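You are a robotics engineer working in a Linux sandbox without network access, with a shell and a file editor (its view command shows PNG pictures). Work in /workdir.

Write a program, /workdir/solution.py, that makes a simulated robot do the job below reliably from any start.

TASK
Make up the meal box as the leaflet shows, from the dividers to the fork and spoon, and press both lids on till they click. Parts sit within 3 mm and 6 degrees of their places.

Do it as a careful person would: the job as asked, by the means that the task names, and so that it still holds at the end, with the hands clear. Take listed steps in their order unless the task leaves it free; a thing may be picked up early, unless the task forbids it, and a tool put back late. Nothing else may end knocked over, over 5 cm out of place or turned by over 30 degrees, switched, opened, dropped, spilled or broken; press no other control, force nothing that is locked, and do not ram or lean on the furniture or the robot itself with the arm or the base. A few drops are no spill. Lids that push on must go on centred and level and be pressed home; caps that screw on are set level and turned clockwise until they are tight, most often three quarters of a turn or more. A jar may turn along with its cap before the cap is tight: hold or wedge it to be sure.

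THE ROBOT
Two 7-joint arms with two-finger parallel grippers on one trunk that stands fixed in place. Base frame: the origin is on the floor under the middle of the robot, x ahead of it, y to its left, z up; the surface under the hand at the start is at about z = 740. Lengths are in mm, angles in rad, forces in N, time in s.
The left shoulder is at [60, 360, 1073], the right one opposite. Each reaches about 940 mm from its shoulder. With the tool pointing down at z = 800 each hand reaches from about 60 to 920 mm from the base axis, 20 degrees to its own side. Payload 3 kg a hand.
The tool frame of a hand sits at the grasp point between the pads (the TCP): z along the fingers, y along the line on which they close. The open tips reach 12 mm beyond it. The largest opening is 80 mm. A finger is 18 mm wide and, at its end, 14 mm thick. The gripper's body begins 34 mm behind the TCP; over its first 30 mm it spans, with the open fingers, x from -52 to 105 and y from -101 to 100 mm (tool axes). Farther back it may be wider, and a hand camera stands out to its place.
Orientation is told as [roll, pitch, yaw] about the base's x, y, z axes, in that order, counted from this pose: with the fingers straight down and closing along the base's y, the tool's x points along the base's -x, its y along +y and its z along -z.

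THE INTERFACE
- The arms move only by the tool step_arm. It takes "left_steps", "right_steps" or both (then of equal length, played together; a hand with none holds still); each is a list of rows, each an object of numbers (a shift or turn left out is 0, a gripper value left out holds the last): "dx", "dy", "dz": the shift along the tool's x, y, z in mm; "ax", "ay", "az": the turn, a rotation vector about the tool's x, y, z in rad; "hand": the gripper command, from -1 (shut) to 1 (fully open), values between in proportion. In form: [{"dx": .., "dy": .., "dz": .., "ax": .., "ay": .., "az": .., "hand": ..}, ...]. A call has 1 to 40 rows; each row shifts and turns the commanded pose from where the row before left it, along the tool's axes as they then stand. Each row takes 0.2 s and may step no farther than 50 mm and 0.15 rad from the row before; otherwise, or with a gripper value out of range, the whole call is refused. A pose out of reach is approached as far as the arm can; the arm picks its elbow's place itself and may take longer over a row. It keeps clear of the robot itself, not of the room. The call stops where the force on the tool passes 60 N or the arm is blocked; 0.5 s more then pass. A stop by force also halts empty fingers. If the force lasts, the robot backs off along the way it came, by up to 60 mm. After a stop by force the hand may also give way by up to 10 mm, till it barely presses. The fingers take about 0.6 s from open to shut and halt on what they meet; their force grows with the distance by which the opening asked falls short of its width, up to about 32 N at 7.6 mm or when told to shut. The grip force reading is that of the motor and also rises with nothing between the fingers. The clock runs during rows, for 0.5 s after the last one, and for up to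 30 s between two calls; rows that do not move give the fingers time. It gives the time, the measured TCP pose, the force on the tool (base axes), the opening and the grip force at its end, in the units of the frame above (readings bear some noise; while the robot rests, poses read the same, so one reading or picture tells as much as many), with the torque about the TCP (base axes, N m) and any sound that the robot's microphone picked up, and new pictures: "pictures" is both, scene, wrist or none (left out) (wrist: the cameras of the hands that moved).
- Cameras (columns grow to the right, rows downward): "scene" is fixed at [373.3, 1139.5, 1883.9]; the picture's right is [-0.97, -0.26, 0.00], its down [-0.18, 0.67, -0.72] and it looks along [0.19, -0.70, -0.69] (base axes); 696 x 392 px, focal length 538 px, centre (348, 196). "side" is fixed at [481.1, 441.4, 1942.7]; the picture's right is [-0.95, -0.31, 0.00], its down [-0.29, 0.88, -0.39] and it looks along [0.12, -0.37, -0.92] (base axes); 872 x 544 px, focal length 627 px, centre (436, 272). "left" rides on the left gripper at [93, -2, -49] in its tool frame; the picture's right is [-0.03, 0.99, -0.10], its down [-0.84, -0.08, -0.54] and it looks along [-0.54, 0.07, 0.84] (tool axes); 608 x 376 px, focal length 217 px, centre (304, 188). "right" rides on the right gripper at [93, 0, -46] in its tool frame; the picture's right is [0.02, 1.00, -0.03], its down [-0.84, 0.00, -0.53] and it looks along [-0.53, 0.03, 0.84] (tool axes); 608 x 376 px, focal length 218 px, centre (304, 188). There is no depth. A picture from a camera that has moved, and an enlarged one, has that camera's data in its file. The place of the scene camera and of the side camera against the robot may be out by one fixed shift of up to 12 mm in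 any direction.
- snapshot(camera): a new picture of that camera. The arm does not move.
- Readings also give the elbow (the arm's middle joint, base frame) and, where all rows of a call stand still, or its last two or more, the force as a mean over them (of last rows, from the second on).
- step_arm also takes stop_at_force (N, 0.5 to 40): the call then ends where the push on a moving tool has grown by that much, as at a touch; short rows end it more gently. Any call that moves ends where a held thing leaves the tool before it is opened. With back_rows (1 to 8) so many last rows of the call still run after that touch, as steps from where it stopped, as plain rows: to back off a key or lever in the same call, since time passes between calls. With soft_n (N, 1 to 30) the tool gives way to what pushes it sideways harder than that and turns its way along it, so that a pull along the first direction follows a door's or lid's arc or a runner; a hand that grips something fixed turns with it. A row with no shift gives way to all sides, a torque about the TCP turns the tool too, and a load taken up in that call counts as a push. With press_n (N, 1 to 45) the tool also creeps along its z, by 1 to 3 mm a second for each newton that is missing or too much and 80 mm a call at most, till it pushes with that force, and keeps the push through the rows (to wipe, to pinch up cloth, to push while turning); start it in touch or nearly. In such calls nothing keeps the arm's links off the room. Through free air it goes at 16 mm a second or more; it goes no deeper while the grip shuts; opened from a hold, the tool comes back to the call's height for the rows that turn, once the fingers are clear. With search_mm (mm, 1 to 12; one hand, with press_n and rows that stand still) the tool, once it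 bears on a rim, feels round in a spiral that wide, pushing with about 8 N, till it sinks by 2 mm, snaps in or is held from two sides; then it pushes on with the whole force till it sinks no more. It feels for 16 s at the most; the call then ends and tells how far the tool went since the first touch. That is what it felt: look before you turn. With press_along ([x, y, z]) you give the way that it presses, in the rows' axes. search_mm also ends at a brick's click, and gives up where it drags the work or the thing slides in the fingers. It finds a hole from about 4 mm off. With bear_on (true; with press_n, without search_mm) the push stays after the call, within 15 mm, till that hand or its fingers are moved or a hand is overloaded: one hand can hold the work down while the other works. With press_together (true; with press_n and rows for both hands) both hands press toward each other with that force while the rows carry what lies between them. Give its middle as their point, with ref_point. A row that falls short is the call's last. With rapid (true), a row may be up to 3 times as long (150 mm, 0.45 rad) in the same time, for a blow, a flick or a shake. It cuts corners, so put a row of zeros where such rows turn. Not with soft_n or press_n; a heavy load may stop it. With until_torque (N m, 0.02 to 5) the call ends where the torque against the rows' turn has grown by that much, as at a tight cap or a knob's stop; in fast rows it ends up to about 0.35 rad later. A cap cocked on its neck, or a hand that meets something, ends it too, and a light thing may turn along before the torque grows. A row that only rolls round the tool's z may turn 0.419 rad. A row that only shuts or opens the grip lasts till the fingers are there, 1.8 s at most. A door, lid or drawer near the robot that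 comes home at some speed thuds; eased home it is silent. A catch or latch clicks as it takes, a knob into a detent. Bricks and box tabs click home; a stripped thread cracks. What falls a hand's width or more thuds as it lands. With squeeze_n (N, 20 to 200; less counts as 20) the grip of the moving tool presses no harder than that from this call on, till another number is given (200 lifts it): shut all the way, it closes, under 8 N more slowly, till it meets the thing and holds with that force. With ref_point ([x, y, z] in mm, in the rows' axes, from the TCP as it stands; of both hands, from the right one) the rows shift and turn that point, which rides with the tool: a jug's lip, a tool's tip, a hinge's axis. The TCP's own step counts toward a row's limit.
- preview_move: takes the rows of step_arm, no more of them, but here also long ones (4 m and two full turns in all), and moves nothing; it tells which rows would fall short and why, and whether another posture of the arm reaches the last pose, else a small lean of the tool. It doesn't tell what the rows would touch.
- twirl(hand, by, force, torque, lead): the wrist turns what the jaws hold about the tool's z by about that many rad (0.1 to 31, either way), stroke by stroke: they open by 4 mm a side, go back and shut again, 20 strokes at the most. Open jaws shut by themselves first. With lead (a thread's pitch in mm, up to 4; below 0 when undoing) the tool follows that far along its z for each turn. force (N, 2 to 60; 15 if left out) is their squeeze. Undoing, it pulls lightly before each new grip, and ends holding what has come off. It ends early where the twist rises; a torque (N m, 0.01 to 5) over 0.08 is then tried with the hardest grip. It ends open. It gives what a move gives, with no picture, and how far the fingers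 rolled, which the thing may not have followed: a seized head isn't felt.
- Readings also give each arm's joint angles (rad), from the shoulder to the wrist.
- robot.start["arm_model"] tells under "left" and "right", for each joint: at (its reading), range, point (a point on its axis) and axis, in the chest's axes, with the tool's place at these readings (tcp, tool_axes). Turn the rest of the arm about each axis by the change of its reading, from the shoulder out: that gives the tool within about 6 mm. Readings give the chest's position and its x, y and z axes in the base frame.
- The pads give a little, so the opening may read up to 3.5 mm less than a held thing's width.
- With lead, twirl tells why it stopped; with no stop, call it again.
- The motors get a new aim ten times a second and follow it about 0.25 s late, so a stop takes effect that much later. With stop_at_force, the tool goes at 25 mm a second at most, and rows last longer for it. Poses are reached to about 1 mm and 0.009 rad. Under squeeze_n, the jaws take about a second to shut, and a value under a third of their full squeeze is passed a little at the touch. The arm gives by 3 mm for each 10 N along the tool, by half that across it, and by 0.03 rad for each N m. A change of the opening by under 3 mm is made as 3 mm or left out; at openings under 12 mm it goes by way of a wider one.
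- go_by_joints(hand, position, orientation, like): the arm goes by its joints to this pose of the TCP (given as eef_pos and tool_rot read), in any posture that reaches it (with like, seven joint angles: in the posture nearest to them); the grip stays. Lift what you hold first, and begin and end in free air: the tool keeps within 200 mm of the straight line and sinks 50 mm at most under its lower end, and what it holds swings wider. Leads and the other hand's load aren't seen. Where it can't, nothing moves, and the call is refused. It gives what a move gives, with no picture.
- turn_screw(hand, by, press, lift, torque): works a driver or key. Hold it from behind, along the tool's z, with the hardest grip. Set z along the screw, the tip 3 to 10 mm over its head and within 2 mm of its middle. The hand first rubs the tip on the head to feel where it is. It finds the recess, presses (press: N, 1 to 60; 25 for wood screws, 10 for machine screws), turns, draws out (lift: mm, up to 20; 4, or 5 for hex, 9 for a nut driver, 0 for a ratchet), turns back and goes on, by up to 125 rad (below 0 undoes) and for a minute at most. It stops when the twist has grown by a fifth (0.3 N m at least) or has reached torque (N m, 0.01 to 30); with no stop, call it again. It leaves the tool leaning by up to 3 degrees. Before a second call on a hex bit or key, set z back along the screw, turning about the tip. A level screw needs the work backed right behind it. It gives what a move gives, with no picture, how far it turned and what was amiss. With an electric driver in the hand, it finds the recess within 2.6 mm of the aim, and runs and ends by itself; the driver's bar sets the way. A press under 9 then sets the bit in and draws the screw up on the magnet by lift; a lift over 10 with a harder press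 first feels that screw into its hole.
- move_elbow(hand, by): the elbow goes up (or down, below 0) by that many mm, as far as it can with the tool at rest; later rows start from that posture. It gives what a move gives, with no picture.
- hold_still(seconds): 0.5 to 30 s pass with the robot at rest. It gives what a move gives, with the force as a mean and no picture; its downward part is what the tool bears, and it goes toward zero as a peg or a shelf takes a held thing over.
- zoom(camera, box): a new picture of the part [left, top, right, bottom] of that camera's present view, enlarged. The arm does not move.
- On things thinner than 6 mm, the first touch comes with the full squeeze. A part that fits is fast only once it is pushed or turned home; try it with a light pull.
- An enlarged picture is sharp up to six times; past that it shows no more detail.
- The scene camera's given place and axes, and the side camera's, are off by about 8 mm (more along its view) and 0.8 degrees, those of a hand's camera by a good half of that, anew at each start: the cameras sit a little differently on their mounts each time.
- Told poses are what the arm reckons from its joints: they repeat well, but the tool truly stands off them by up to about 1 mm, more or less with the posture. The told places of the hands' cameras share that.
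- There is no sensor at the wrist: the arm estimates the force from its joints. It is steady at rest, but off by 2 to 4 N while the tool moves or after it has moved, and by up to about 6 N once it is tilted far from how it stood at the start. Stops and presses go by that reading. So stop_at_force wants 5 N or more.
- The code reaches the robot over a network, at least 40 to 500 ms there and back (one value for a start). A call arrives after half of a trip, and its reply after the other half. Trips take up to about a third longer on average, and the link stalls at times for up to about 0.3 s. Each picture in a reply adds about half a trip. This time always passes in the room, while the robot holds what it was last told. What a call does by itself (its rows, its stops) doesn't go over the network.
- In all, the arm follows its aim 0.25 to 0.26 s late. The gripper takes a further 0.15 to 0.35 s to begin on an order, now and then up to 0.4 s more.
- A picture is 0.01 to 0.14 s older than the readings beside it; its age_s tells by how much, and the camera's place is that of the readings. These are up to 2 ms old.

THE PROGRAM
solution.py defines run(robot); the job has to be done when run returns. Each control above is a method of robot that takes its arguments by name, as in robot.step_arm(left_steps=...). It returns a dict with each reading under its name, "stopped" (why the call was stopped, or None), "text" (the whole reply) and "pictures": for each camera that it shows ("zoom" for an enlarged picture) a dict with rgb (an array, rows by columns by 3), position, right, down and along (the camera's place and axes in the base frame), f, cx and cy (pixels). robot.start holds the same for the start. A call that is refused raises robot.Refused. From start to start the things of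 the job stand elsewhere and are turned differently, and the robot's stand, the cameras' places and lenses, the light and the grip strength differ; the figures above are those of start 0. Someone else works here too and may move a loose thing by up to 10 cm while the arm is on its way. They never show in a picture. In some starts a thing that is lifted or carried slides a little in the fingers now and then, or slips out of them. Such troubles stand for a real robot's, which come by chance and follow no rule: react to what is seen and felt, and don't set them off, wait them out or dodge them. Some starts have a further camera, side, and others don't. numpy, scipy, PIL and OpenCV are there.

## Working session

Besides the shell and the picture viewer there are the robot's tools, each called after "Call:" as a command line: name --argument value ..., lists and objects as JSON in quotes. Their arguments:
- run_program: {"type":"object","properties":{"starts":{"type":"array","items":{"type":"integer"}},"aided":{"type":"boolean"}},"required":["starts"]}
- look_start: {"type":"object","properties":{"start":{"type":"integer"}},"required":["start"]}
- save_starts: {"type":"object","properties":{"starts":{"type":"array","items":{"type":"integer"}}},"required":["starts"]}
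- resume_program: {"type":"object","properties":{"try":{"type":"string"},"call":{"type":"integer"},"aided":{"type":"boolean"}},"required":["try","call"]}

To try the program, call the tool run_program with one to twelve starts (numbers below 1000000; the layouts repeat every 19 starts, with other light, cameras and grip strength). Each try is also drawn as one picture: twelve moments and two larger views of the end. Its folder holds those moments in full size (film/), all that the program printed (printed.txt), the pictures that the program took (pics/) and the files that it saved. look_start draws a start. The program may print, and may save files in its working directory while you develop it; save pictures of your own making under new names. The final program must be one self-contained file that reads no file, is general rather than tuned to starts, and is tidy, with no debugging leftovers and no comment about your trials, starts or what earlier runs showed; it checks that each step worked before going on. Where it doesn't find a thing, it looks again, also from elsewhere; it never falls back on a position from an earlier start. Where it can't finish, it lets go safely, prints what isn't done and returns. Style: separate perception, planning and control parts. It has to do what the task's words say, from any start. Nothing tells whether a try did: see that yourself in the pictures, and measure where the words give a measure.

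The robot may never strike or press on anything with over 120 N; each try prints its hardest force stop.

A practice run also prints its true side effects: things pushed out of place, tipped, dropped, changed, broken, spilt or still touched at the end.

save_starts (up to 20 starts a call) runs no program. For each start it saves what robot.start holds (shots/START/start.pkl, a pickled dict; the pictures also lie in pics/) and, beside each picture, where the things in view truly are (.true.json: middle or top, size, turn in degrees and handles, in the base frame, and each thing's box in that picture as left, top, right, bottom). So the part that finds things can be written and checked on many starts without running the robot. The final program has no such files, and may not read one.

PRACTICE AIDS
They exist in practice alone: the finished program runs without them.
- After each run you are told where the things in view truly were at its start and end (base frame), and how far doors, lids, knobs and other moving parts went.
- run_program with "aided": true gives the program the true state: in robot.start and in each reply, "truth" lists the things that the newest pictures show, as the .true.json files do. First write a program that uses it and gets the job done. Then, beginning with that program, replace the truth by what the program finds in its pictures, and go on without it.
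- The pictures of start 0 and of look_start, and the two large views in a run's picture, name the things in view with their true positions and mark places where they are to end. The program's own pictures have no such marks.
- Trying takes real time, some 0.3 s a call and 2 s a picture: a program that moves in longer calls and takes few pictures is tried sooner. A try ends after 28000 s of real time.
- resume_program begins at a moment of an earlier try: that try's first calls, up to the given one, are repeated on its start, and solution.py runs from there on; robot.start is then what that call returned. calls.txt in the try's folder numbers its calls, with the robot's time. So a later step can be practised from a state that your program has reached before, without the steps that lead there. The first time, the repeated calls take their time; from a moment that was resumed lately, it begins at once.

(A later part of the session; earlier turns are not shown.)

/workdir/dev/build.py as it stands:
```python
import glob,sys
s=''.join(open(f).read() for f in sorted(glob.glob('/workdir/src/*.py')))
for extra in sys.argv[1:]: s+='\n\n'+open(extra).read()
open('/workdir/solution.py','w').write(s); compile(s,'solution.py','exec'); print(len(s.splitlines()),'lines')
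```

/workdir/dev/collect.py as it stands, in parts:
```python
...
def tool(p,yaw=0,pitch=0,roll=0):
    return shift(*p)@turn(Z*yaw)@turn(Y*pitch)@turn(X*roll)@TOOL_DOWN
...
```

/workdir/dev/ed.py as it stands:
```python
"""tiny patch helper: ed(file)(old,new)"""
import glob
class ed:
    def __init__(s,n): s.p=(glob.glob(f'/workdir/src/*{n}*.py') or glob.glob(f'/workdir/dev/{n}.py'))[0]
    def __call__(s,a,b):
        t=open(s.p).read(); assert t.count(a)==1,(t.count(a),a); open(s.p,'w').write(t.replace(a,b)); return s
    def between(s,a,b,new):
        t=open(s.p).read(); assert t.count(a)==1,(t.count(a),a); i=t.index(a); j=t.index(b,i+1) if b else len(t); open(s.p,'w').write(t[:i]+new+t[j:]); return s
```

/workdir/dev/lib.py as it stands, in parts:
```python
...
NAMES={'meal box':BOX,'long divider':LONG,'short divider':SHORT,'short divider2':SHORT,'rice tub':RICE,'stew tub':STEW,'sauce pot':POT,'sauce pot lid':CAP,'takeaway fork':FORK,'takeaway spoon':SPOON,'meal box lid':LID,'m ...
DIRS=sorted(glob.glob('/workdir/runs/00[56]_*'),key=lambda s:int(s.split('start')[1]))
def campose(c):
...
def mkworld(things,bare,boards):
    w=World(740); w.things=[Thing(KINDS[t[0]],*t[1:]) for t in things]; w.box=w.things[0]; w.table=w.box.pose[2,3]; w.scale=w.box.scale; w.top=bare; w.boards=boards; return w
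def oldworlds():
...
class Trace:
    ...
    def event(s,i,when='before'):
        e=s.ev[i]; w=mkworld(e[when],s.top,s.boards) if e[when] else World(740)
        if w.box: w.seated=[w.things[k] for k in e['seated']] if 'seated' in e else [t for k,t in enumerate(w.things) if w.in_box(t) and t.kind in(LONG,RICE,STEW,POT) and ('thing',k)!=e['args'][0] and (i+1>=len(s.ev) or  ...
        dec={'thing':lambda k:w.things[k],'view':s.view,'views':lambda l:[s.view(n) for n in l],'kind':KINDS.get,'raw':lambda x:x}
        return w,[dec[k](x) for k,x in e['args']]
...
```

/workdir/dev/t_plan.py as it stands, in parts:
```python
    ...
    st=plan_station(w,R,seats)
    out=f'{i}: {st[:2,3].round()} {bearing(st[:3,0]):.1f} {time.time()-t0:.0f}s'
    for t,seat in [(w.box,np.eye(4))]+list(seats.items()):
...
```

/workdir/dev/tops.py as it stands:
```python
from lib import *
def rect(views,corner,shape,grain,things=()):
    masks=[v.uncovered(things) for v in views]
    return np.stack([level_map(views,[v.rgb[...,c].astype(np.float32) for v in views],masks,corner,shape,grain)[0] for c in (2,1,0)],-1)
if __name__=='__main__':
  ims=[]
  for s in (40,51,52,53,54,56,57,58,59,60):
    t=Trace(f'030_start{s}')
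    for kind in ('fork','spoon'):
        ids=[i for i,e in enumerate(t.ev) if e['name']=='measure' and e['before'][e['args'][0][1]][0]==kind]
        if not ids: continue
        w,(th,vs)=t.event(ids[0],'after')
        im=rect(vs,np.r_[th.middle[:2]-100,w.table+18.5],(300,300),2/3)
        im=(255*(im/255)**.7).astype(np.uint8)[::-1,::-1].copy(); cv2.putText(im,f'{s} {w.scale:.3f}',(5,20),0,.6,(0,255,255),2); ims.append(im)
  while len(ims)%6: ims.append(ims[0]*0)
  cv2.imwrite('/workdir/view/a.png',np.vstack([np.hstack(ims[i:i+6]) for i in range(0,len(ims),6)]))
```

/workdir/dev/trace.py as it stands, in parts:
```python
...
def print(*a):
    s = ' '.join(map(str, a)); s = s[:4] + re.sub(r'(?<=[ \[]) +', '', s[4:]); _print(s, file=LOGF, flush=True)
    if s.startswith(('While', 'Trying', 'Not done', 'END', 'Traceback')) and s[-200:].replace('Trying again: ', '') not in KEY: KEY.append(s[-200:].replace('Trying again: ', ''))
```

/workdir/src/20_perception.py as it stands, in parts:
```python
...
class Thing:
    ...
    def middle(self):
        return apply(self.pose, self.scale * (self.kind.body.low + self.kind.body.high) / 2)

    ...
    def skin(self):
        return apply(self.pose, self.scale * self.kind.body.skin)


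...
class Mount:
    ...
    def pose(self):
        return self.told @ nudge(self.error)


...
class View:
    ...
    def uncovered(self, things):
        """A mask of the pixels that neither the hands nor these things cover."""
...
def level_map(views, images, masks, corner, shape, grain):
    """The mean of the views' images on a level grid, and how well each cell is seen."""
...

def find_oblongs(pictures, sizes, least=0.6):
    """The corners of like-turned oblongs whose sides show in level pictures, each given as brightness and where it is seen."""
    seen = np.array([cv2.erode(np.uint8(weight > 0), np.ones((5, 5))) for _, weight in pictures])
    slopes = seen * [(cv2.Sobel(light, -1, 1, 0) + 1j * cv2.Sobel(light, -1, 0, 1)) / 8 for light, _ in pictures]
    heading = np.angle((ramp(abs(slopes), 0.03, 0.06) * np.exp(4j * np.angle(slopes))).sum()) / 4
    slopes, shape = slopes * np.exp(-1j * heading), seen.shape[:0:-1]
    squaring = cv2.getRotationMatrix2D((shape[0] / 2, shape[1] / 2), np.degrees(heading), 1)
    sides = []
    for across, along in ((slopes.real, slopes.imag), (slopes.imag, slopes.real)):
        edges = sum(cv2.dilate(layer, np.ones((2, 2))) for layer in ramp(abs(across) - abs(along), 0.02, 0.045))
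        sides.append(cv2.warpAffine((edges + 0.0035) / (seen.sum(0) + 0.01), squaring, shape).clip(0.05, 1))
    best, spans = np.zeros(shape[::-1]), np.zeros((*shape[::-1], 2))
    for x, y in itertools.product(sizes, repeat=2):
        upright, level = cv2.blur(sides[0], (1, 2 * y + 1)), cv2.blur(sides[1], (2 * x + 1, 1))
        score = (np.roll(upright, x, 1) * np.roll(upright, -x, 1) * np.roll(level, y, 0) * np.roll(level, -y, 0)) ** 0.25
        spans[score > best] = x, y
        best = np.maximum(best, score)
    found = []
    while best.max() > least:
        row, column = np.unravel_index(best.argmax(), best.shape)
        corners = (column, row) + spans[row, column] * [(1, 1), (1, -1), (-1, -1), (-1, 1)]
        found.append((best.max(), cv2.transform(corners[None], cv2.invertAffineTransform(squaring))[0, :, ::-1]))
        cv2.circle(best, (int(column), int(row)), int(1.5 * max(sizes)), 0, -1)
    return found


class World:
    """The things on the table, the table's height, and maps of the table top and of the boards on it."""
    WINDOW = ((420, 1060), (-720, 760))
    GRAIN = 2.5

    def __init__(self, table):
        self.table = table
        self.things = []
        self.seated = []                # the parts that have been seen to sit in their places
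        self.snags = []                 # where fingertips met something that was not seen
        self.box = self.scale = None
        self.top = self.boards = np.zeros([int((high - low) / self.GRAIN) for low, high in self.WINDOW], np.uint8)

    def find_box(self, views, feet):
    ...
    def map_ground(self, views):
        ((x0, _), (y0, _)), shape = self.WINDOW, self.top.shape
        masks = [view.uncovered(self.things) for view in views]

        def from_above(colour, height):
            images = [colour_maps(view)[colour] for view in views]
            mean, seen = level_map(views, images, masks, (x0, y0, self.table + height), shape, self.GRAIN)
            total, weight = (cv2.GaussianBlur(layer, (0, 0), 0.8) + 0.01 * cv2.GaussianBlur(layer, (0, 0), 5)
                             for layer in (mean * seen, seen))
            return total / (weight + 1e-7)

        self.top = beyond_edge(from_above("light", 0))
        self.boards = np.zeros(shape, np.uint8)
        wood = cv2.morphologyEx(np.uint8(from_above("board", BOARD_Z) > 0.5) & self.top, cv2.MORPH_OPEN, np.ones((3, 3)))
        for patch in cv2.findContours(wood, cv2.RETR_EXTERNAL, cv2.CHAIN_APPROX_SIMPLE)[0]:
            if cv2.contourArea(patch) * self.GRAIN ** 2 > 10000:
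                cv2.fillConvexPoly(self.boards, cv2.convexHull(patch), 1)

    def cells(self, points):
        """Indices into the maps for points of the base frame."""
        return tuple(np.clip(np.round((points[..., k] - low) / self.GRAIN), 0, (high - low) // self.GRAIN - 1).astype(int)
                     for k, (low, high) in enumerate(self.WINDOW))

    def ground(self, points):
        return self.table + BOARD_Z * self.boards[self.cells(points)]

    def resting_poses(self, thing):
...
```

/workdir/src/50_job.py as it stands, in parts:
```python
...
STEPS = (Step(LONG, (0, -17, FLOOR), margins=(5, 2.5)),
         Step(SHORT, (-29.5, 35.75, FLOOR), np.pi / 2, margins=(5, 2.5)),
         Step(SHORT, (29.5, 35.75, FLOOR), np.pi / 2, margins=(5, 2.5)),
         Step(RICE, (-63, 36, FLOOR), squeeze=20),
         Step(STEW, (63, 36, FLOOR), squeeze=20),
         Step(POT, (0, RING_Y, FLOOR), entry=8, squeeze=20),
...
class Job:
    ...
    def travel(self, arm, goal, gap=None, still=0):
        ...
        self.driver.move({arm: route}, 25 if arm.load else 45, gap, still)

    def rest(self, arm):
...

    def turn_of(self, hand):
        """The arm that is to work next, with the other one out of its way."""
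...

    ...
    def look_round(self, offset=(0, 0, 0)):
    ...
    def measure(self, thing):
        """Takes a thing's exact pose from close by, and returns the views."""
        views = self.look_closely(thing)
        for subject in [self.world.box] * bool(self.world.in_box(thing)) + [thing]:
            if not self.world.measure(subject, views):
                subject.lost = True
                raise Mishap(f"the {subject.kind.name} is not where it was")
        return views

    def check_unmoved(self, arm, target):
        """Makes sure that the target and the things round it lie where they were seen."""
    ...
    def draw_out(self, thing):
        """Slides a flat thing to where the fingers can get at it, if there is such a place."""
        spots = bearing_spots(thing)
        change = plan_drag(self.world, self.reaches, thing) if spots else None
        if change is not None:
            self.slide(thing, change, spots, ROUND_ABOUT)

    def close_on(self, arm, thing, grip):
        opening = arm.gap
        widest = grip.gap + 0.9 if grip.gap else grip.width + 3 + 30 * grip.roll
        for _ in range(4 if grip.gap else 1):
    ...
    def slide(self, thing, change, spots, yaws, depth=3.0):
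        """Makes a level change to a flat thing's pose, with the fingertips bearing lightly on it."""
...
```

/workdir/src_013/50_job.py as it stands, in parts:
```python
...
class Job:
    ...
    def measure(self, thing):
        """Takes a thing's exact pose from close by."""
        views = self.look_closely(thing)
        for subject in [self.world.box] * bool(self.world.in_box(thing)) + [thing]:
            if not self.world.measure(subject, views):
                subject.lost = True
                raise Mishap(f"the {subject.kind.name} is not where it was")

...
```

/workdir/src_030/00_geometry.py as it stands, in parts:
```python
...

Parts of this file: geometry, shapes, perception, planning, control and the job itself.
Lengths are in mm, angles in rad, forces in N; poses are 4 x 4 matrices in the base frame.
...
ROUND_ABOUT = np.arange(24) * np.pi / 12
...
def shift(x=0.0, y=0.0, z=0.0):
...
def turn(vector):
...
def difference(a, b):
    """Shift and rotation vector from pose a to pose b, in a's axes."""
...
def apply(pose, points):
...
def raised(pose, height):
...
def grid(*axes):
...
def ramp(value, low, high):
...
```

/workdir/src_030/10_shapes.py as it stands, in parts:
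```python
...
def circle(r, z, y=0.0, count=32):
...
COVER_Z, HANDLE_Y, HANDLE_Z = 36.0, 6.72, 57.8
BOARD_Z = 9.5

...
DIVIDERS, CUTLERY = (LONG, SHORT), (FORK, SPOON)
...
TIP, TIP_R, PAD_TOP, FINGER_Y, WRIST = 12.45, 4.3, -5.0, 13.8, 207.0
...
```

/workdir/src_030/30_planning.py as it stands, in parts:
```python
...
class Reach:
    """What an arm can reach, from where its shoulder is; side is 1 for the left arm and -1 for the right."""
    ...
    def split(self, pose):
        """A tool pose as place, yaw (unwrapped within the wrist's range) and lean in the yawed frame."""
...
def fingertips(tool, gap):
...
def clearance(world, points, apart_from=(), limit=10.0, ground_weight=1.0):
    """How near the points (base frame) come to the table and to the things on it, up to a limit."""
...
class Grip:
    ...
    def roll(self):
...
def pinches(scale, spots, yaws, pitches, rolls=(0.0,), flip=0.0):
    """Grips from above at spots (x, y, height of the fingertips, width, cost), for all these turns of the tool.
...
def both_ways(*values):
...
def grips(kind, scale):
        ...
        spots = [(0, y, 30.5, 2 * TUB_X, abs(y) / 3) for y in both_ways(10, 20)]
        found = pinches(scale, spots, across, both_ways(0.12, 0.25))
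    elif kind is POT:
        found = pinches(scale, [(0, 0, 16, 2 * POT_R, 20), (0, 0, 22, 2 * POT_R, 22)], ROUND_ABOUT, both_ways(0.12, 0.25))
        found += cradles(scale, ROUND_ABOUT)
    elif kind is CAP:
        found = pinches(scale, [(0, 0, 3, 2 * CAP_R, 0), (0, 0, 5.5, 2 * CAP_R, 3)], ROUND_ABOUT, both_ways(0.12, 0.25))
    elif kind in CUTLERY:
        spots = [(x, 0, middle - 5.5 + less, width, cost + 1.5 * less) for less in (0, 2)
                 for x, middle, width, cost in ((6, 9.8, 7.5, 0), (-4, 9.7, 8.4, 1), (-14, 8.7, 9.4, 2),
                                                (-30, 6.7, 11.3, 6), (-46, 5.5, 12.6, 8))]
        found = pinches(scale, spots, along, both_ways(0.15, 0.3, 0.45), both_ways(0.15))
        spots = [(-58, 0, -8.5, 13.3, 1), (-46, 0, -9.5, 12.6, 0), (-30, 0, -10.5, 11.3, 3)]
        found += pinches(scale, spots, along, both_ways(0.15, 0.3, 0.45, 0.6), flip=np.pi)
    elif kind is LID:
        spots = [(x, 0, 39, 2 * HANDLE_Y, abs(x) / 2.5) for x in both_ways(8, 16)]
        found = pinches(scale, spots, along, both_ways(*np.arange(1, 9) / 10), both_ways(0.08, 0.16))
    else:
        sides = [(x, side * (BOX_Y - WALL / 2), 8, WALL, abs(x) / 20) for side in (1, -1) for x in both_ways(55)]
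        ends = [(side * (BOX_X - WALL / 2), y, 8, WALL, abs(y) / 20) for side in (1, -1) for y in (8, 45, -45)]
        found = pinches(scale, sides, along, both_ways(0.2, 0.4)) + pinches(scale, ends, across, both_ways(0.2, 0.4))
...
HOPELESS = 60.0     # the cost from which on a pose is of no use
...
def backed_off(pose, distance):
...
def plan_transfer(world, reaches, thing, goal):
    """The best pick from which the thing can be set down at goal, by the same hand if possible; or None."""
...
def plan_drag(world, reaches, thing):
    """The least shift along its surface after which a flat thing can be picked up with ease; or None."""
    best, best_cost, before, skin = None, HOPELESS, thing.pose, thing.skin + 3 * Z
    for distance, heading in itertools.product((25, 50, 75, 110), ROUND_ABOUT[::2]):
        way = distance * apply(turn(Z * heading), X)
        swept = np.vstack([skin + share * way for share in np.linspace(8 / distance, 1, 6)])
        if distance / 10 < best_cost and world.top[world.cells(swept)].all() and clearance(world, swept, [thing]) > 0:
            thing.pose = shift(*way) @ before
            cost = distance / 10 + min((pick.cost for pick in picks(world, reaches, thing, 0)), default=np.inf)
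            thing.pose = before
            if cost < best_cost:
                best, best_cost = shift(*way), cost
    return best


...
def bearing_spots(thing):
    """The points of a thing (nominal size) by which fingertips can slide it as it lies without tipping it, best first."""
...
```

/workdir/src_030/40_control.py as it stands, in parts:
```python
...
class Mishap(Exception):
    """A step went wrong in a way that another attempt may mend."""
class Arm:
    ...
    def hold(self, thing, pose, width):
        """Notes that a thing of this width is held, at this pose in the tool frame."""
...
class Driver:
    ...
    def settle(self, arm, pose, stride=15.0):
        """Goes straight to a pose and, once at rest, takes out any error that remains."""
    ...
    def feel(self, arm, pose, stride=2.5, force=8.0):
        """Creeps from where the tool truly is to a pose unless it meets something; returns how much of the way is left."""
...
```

View /workdir/view/a.png

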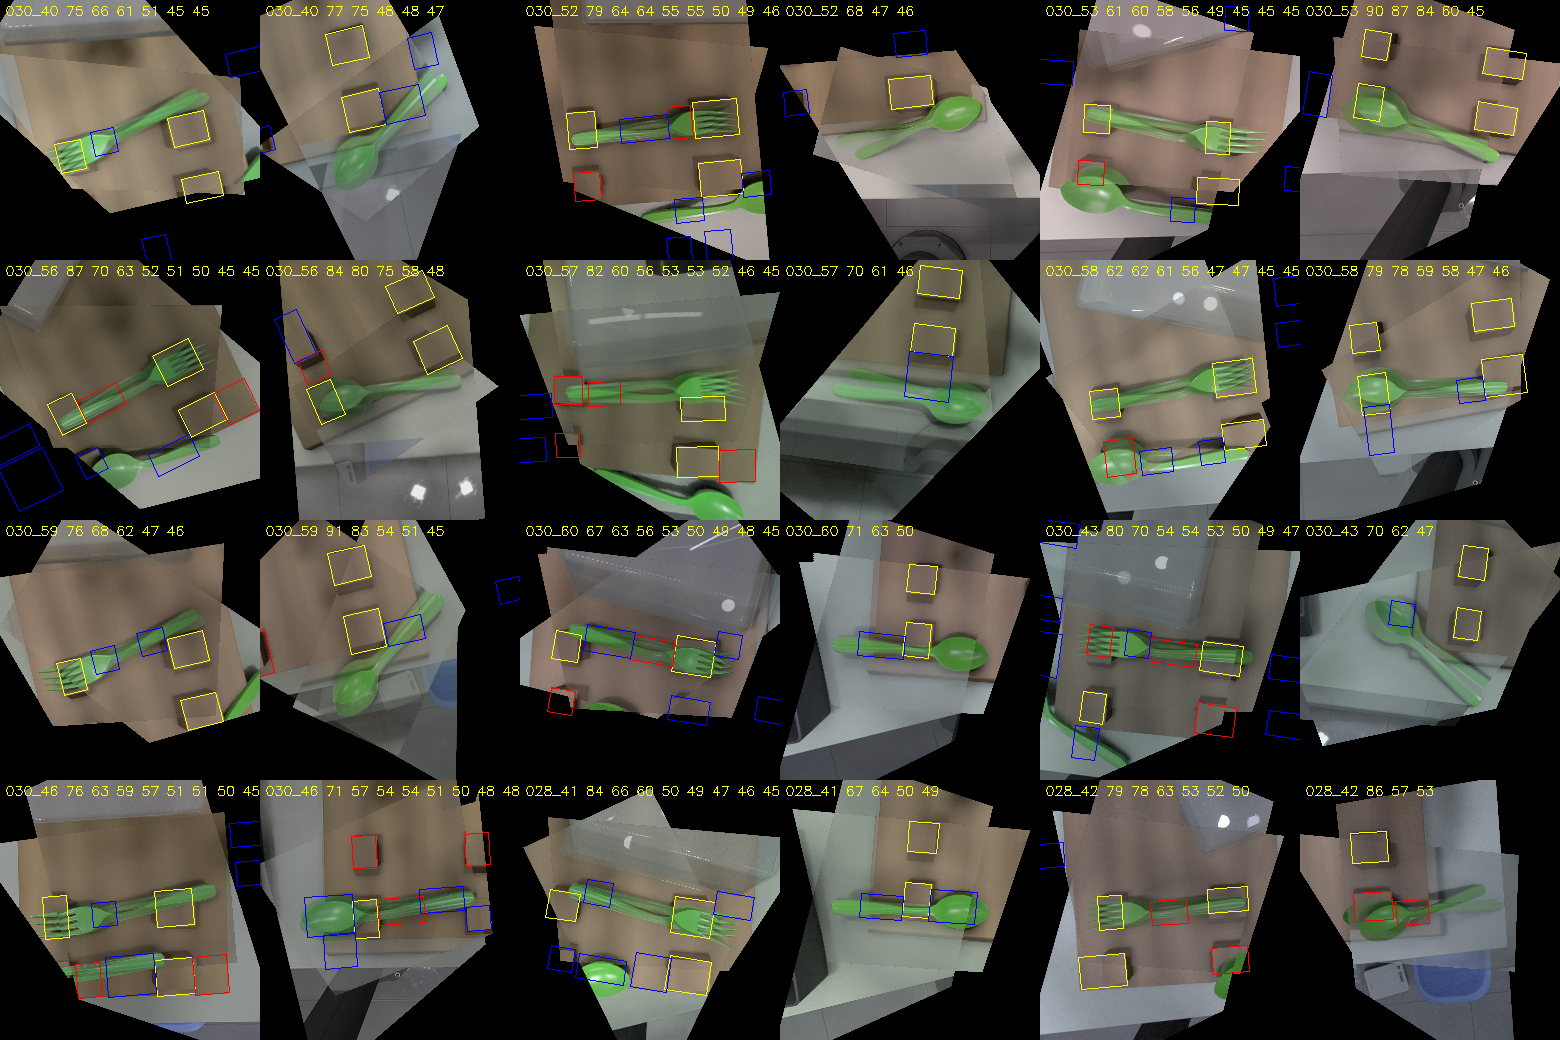

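```bash
cd /workdir/dev; sed -n '/^def spoon_kind/,+14p' ../src/10_shapes.py; python3 - <<'EOF'
from ed import ed
e=ed('perception')
e.between('def find_oblongs','class World:','''def find_oblongs(pictures, half_sizes):
    """The corners of like-turned oblongs with sharp sides in level pictures, each given as brightness and where it is seen."""
    seen = np.array([cv2.erode(np.uint8(mask), np.ones((5, 5))) for _, mask in pictures])
    slopes = seen * [(cv2.Sobel(light, -1, 1, 0) + 1j * cv2.Sobel(light, -1, 0, 1)) / 8 for light, _ in pictures]
    heading = np.angle((ramp(abs(slopes), 0.03, 0.06) * np.exp(4j * np.angle(slopes))).sum()) / 4
    slopes, (height, width) = slopes * np.exp(-1j * heading), seen.shape[1:]
    squaring = cv2.getRotationMatrix2D((width / 2, height / 2), np.degrees(heading), 1)
    sides = []
    for across, along in ((slopes.real, slopes.imag), (slopes.imag, slopes.real)):
        edges = sum(cv2.dilate(layer, np.ones((2, 2))) for layer in ramp(abs(across) - abs(along), 0.02, 0.045))
        sides.append(cv2.warpAffine((edges + 0.0035) / (seen.sum(0) + 0.01), squaring, (width, height)).clip(0.05, 1))
    best, spans = np.zeros((height, width)), np.zeros((height, width, 2))
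    for x, y in itertools.product(half_sizes, repeat=2):
        upright, level = cv2.blur(sides[0], (1, 2 * y + 1)), cv2.blur(sides[1], (2 * x + 1, 1))
        score = (np.roll(upright, x, 1) * np.roll(upright, -x, 1) * np.roll(level, y, 0) * np.roll(level, -y, 0)) ** 0.25
        spans[score > best] = x, y
        best = np.maximum(best, score)
    while best.max() > 0.56:
        row, column = divmod(int(best.argmax()), width)
        corners = (column, row) + spans[row, column] * [(1, 1), (1, -1), (-1, -1), (-1, 1)]
        yield cv2.transform(corners[None], cv2.invertAffineTransform(squaring))[0, :, ::-1]
        cv2.circle(best, (column, row), int(1.5 * max(half_sizes)), 0, -1)


''')
e('''    """The things on the table, the table's height, and maps of the table top and of the boards on it."""''',
  '''    """The things on the table, the table's height, and maps of the table top, the boards on it and the blocks on these."""''')
e('''        self.top = self.boards = np.zeros([int((high - low) / self.GRAIN) for low, high in self.WINDOW], np.uint8)
''','''        shape = [int((high - low) / self.GRAIN) for low, high in self.WINDOW]
        self.top, self.boards, self.blocks = np.zeros((3, *shape), np.uint8)
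''')
e('''        self.boards = np.zeros(shape, np.uint8)
''','''        self.boards, self.snags = np.zeros(shape, np.uint8), []
''')
e('''    def cells(self, points):''','''    def map_blocks(self, thing, views, span=130):
        """Maps the blocks that close views show on the boards round a thing."""
        corner, shape = np.r_[thing.middle[:2] - span, self.table + BLOCK_Z], (2 * span, 2 * span)
        on_board = self.boards[self.cells(corner + grid(*map(range, shape), [0]))].reshape(shape)
        pictures = []
        for view in views:
            light = np.log(cv2.GaussianBlur(view.rgb.mean(2, dtype=np.float32), (0, 0), 1) + 8)
            light, seen = level_map([view], [light], [view.uncovered(self.things)], corner, shape, 1)
            pictures.append((light, seen * on_board > 0))
        too_low = self.cells(thing.skin[thing.skin[:, 2] < corner[2] - 3])
        self.blocks = np.zeros_like(self.boards)
        for corners in find_oblongs(pictures, range(12, 25)):
            block = cv2.fillConvexPoly(np.zeros_like(self.boards), np.int32(np.c_[self.cells(corner[:2] + corners)[::-1]]), 1)
            if not cv2.erode(block, np.ones((5, 5)))[too_low].any():
                self.blocks |= block

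    def cells(self, points):''')
e('''        return self.table + BOARD_Z * self.boards[self.cells(points)]
''','''        cells = self.cells(points)
        return self.table + np.maximum(BOARD_Z * self.boards[cells], BLOCK_Z * self.blocks[cells])
''')
e=ed('shapes'); e('BOARD_Z = 9.5','BOARD_Z, BLOCK_Z = 9.5, 18.5')
e=ed('planning')
e.between('''        spots = [(x, 0, middle - 5.5 + less''','''        spots = [(-58, 0, -8.5''','''        spots = [(6, 0, 4.3, 7.5, 0), (-4, 0, 4.2, 8.4, 1), (-14, 0, 3.2, 9.4, 2), (-22, 0, 2.2, 10.2, 4), (-30, 0, 1.1, 11.3, 6),
                 (-38, 0, 0, 12, 7), (-46, 0, -1, 12.6, 8), (-58, 0, -2.3, 13.5, 9), (-70, 0, -3.2, 14, 11)]
        shallow = [(x, y, tips + 2, width, cost + 3) for x, y, tips, width, cost in spots]
        found = pinches(scale, spots, along, both_ways(0.15, 0.3, 0.45), both_ways(0.15))
        found += pinches(scale, shallow, along, both_ways(0.15, 0.3, 0.45))
''')
e.between('''    best, best_cost, before, skin = None, HOPELESS''','''            thing.pose = shift(*way) @ before''','''    best, best_cost, before, skin = None, HOPELESS, thing.pose, thing.skin + 3 * Z

    def hindrance(points):
        """The share of the points that lie in the ground or off the table, and how far they reach into other things."""
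        amiss = (points[:, 2] < world.ground(points)) | (world.top[world.cells(points)] == 0)
        return amiss.mean() - clearance(world, points, [thing], ground_weight=0)

    for distance, heading in itertools.product((15, 25, 50, 75, 110), ROUND_ABOUT):
        way = distance * apply(turn(Z * heading), X)
        passable = (hindrance(skin + share * way) < hindrance(skin) + 0.01 for share in np.linspace(1, 8 / distance, 6))
        if distance / 10 < best_cost and all(passable):
''')
e=ed('job')
e('''                raise Mishap(f"the {subject.kind.name} is not where it was")
        return views
''','''                raise Mishap(f"the {subject.kind.name} is not where it was")
        if thing.kind in CUTLERY:
            self.world.map_blocks(thing, views)
''')
e('''        """Takes a thing's exact pose from close by, and returns the views."""''','''        """Takes a thing's exact pose from close by."""''')
e('''        """Slides a flat thing to where the fingers can get at it, if there is such a place."""''','''        """Slides a flat thing to where the fingers can get at it; if there is no such place, maps the ground anew."""''')
e('''            self.slide(thing, change, spots, ROUND_ABOUT)
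''','''            self.slide(thing, change, spots, ROUND_ABOUT)
        else:
            self.rest(self.working)
            self.world.map_ground(self.look_round())
''')
e=ed('lib')
e("w.boards=boards; return w","w.boards=boards; w.blocks=boards*0; return w")
EOF
grep -n "= self.measure\|self.measure(" ../src/50_job.py | head -20
cat > spoons.py <<'EOF'
from lib import *
from tops import rect
R={'left':Reach(np.array([60,360,1073.]),1),'right':Reach(np.array([60,-360,1073.]),-1)}
ims=[]; kind=sys.argv[1]
for g in sys.argv[2:]:
  for d in sorted(glob.glob('/workdir/runs/'+g.replace('_','_start'))):
    t=Trace(d)
    ids=[i for i,e in enumerate(t.ev) if e['name']=='measure' and e['before'][e['args'][0][1]][0]==kind]
    if not ids: continue
    w,(th,vs)=t.event(ids[0],'after'); w.measure(th,vs); w.map_blocks(th,vs); corner=np.r_[th.middle[:2]-110,w.table+12]; t0=time.time()
    step=next(s for s in STEPS if s.kind is th.kind); goal=w.box.pose@shift(*np.multiply(step.place,w.scale))
    p=plan_transfer(w,R,th,goal); dr=plan_drag(w,R,th) if not p or p.cost>16 else None
    im=rect(vs,corner,(220,220),1); im=(255*(im/255)**.7).astype(np.uint8)
    G=w.ground(corner+grid(range(220),range(220),[0])).reshape(220,220)+w.top[w.cells(corner+grid(range(220),range(220),[0]))].reshape(220,220)
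    im[(G!=np.roll(G,1,0))|(G!=np.roll(G,1,1))]=(255,0,0)
    px=lambda P:(P-corner)[:,1::-1].round().astype(np.int32)
    if p:
        for s in (1,-1): cv2.polylines(im,[cv2.convexHull(px(apply(p.pose,grid((-9,9),(s*p.opening/2,s*(p.opening/2+14)),[TIP]))))],True,(0,0,255))
    if dr is not None: cv2.arrowedLine(im,*map(tuple,px(np.array([th.middle,apply(dr,th.middle)])).tolist()),(255,0,255),2)
    im=im[::-1,::-1].copy(); cv2.putText(im,f"{d.split('start')[1]} "+(f"x{p.grip.tool[0,3]:.0f} c{p.cost:.0f} r{p.grip.roll:.2f} p{p.grip.tool[0,2]:.2f}" if p else 'none')+f" {time.time()-t0:.0f}s",(2,13),0,.42,(0,255,255),1); ims.append(im)
while len(ims)%7: ims.append(ims[0]*0)
cv2.imwrite('/workdir/view/a.png',np.vstack([np.hstack(ims[i:i+7]) for i in range(0,len(ims),7)]))
EOF
timeout 550 python3 spoons.py spoon '030_*' '028_3*' '028_4[12578]' '027_[12]*' '027_3[013]' '026_2[01258]' 026_10
```

```text
def spoon_kind():
    pieces = loft((-79, -74, -64, -42, -18, 4, 20, 26), (3.45, 6.75, 7.15, 6.45, 5, 3.85, 4.1, 6),
                  (2.1, 1.65, 2, 4.1, 7.5, 9.8, 9.2, 7.8), (1.2, 1.9, 1.9, 1.9, 2.25, 2.25, 2.25, 1.6))
    rim = loft((26, 32, 41, 51, 62, 71, 76, 79), (6.3, 12.25, 16.35, 17.55, 15.6, 11.55, 7.5, 2.5),
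               (8.4, 8.5, 8.7, 8.9, 9.15, 9.35, 9.25, 9.3), 0.7)
    belly = [circle(1, z, count=12) * (a, b, 1) + (51, 0, 0) for a, b, z in ((19, 12.1, 3.6), (8, 5, 0.4))]
    on = [(-73, 2, 2), (-60, 2, 3), (-45, 1, 5), (-25, 0, 8), (-5, 0, 10), (15, 0, 9), (33, 6, 7), (42, 13, 8),
          (51, 14, 8), (60, 12, 8), (70, 6, 8), (60, 0, 6)]
    off = [(-85, 0, 2), (-70, 12, 2), (-55, 12, 4), (-40, 11, 5), (-15, 10, 8), (10, 9, 9), (20, 11, 9), (42, 22, 8),
           (60, 21, 8), (76, 14, 8), (84, 3, 9)]
    return cutlery_kind("spoon", pieces + [np.vstack(rim + belly)], on, off)


def lid_kind():
    handle = np.vstack([oblong(34.7 - inset, HANDLE_Y - inset, 2.5 - inset, z)
413:            self.measure(thing)
432:        self.measure(box)
438:            self.measure(box)
467:        self.measure(thing)
```

View /workdir/view/a.png

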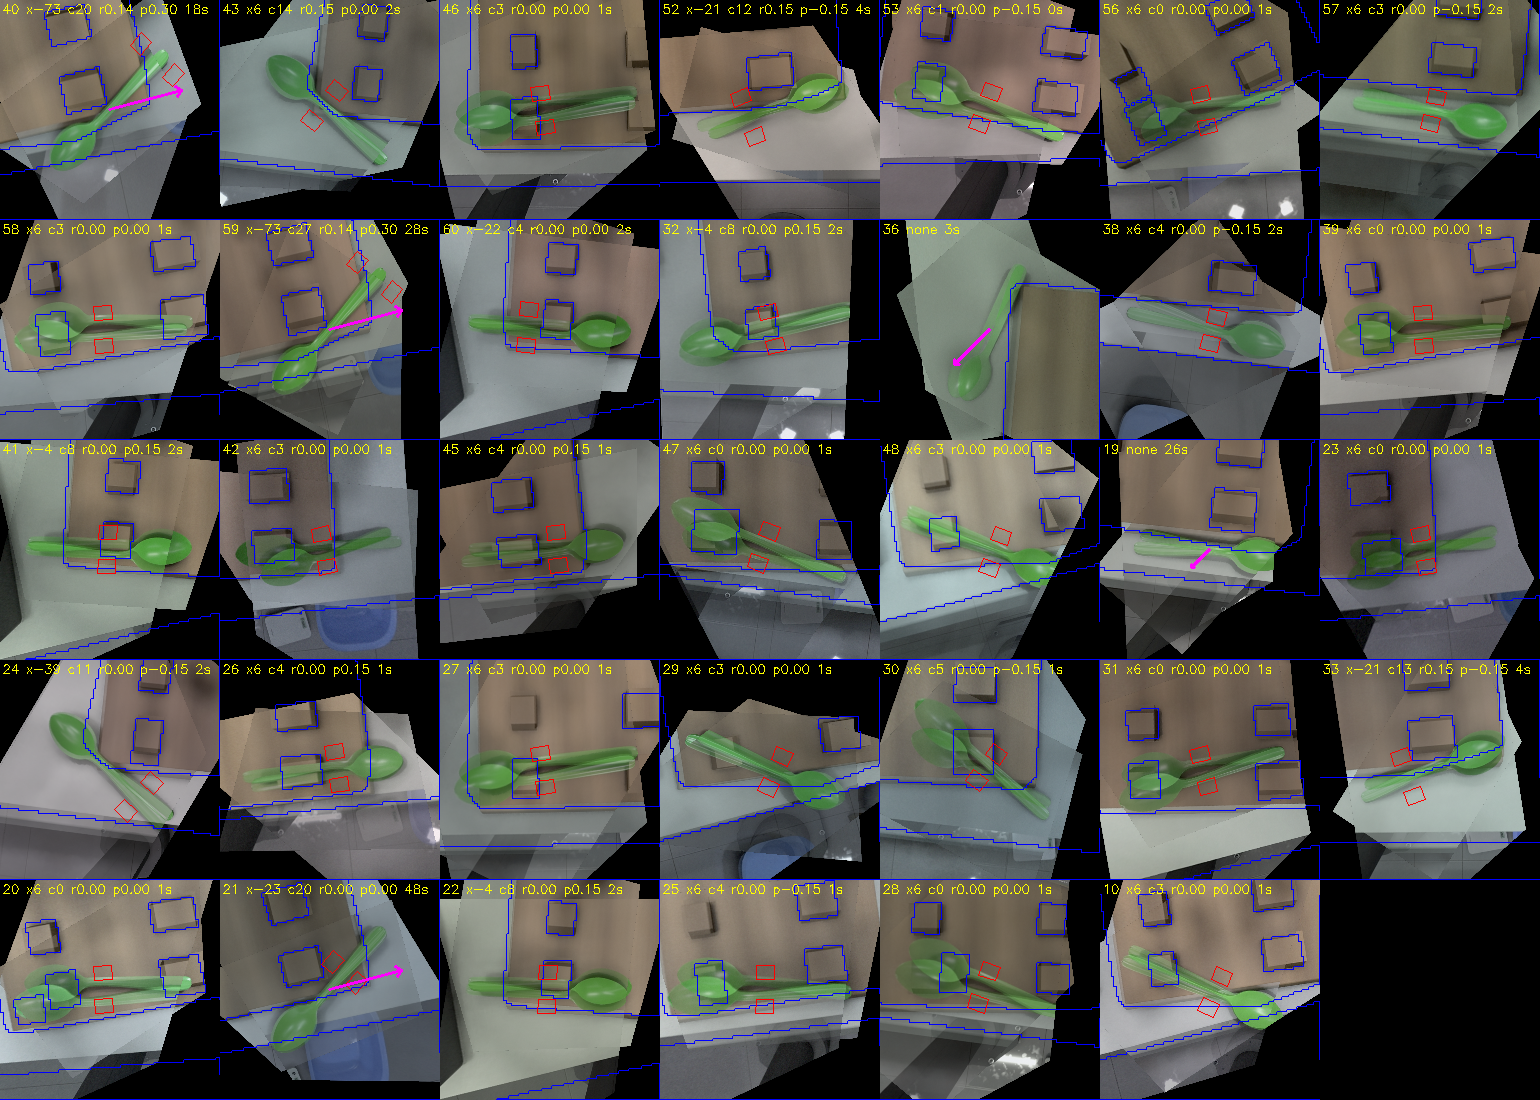

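```bash
cd /workdir/dev; python3 - <<'EOF'
from ed import ed
e=ed('planning')
e('''both_ways(0.15, 0.3, 0.45), both_ways(0.15))
        found += pinches(scale, shallow''','''both_ways(0.15, 0.3, 0.45), both_ways(0.07, 0.15))
        found += pinches(scale, shallow''')
e('''    sunk = max(0.0, world.ground(thing.skin).min() - thing.skin[:, 2].min())
''','''    give = 1.5 + max(0.0, world.ground(thing.skin).min() - thing.skin[:, 2].min())      # the tips may touch the ground
''')
e("raised(pose, sunk + 0.5)","raised(pose, give)")
e=ed('spoons'); e("if not p or p.cost>16 else None","if not p else None; print(d[-7:],'roll,pitch',th.pose[2,1].round(2),th.pose[2,0].round(2),'low',(th.skin[:,2]-w.ground(th.skin)).min().round(1), p and 'tips over ground %s'%((lambda P:P[:,2]-w.ground(P))(fingertips(p.pose,p.opening)).round(1)))")
EOF
timeout 550 python3 spoons.py spoon 030_{40,43,52,57,59,60} 028_{32,41} 027_{19,24,33} 026_{21,22} 027_30
```

```text
start40 roll,pitch 0.0 -0.05 low -8.1 tips over ground [0.4 0.5]
start43 roll,pitch -0.07 -0.01 low -2.9 tips over ground [-0.4  6.7]
start52 roll,pitch -0.0 0.08 low -0.7 tips over ground [5.6 2.2]
start57 roll,pitch 0.02 0.01 low -0.4 tips over ground [6.1 6.6]
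start59 roll,pitch -0.01 -0.05 low -7.3 tips over ground [0.3 0. ]
start60 roll,pitch 0.02 -0.03 low -1.1 tips over ground [8.3 0.1]
start32 roll,pitch -0.02 -0.02 low 0.2 tips over ground [ 8.3 -0. ]
start41 roll,pitch 0.02 -0.03 low -0.1 tips over ground [ 8.2 -0.2]
start19 roll,pitch 0.04 0.01 low -8.2 tips over ground [2.8 0.8]
start24 roll,pitch -0.01 0.0 low -5.3 tips over ground [1.6 1. ]
start33 roll,pitch 0.01 0.08 low -5.9 tips over ground [5.9 2.9]
start21 roll,pitch -0.0 -0.05 low -1.5 tips over ground [-0.2 -0.3]
start22 roll,pitch 0.01 -0.03 low -0.1 tips over ground [ 8.3 -0.3]
start30 roll,pitch -0.02 0.17 low -1.5 tips over ground [10.4  9.7]
```

View /workdir/view/a.png

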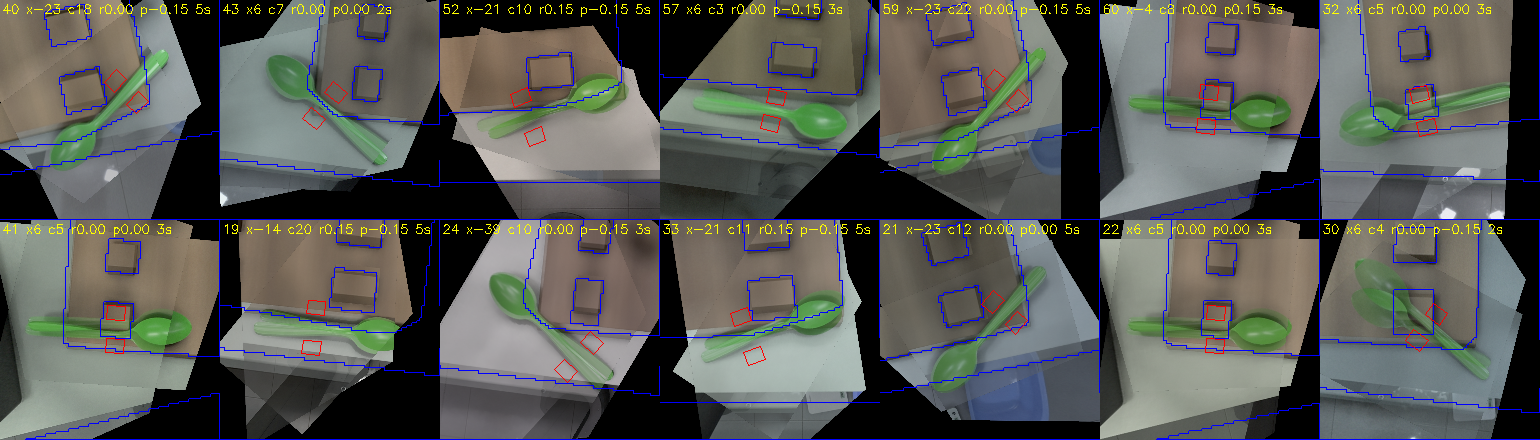

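```bash
cd /workdir/dev; python3 - <<'EOF'
from ed import ed
e=ed('job')
e.between('''        if not pick:
            self.draw_out(thing)''','''        arm.hold(thing, shift(*difference(arm.tool, pick.pose)''','''        if not pick or thing.kind in CUTLERY and pick.cost > AWKWARD:
            self.draw_out(thing, pick.cost - 10 if pick else HOPELESS)
        if not pick:
            self.rest(self.working)
            self.world.map_ground(self.look_round())
            raise Mishap(f"the {thing.kind.name} cannot be taken where it lies")
        arm = self.turn_of(pick.hand)
        self.travel(arm, backed_off(pick.pose, 45), pick.opening)
        self.driver.settle(arm, backed_off(pick.pose, 30))
        self.check_unmoved(arm, thing)
        try:
            self.close_on(arm, thing, pick.grip, pick.pose)
        except Mishap:
            self.world.snags += list(fingertips(arm.tool, arm.gap))
            raise
''')
e.between('''    def draw_out(self, thing):''','''        opening = arm.gap
''','''    def draw_out(self, thing, cost):
        """Slides a flat thing to where it can be picked up at less than this cost, if there is such a place."""
        spots = bearing_spots(thing)
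        change = plan_drag(self.world, self.reaches, thing, cost) if spots else None
        if change is not None:
            self.slide(thing, change, spots, ROUND_ABOUT)
            raise Mishap(f"the {thing.kind.name} had to be slid clear first")

    def close_on(self, arm, thing, grip, pose):
        """Moves in to a pose and closes the fingers on a thing."""
        if self.driver.feel(arm, pose) > 3:
            raise Mishap(f"the fingers met something on the way to the {thing.kind.name}")
''')
e('''            if self.driver.feel(taker, pose) > 3:
                raise Mishap(f"the fingers met something on the way to the {thing.kind.name}")
            self.close_on(taker, thing, grip)
''','''            self.close_on(taker, thing, grip, pose)
''')
e=ed('planning')
e('HOPELESS = 60.0     # the cost from which on a pose is of no use','AWKWARD, HOPELESS = 24.0, 60.0      # the costs from which on a pose is better avoided, and of no use')
e('''def plan_drag(world, reaches, thing):
    """The least shift along its surface after which a flat thing can be picked up with ease; or None."""
    best, best_cost, before, skin = None, HOPELESS,''','''def plan_drag(world, reaches, thing, limit):
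    """The least shift along its surface after which a flat thing can be picked up within a cost limit; or None."""
    best, best_cost, before, skin = None, limit,''')
EOF
cd ..; python3 dev/build.py dev/trace.py
```

```text
2429 lines
```

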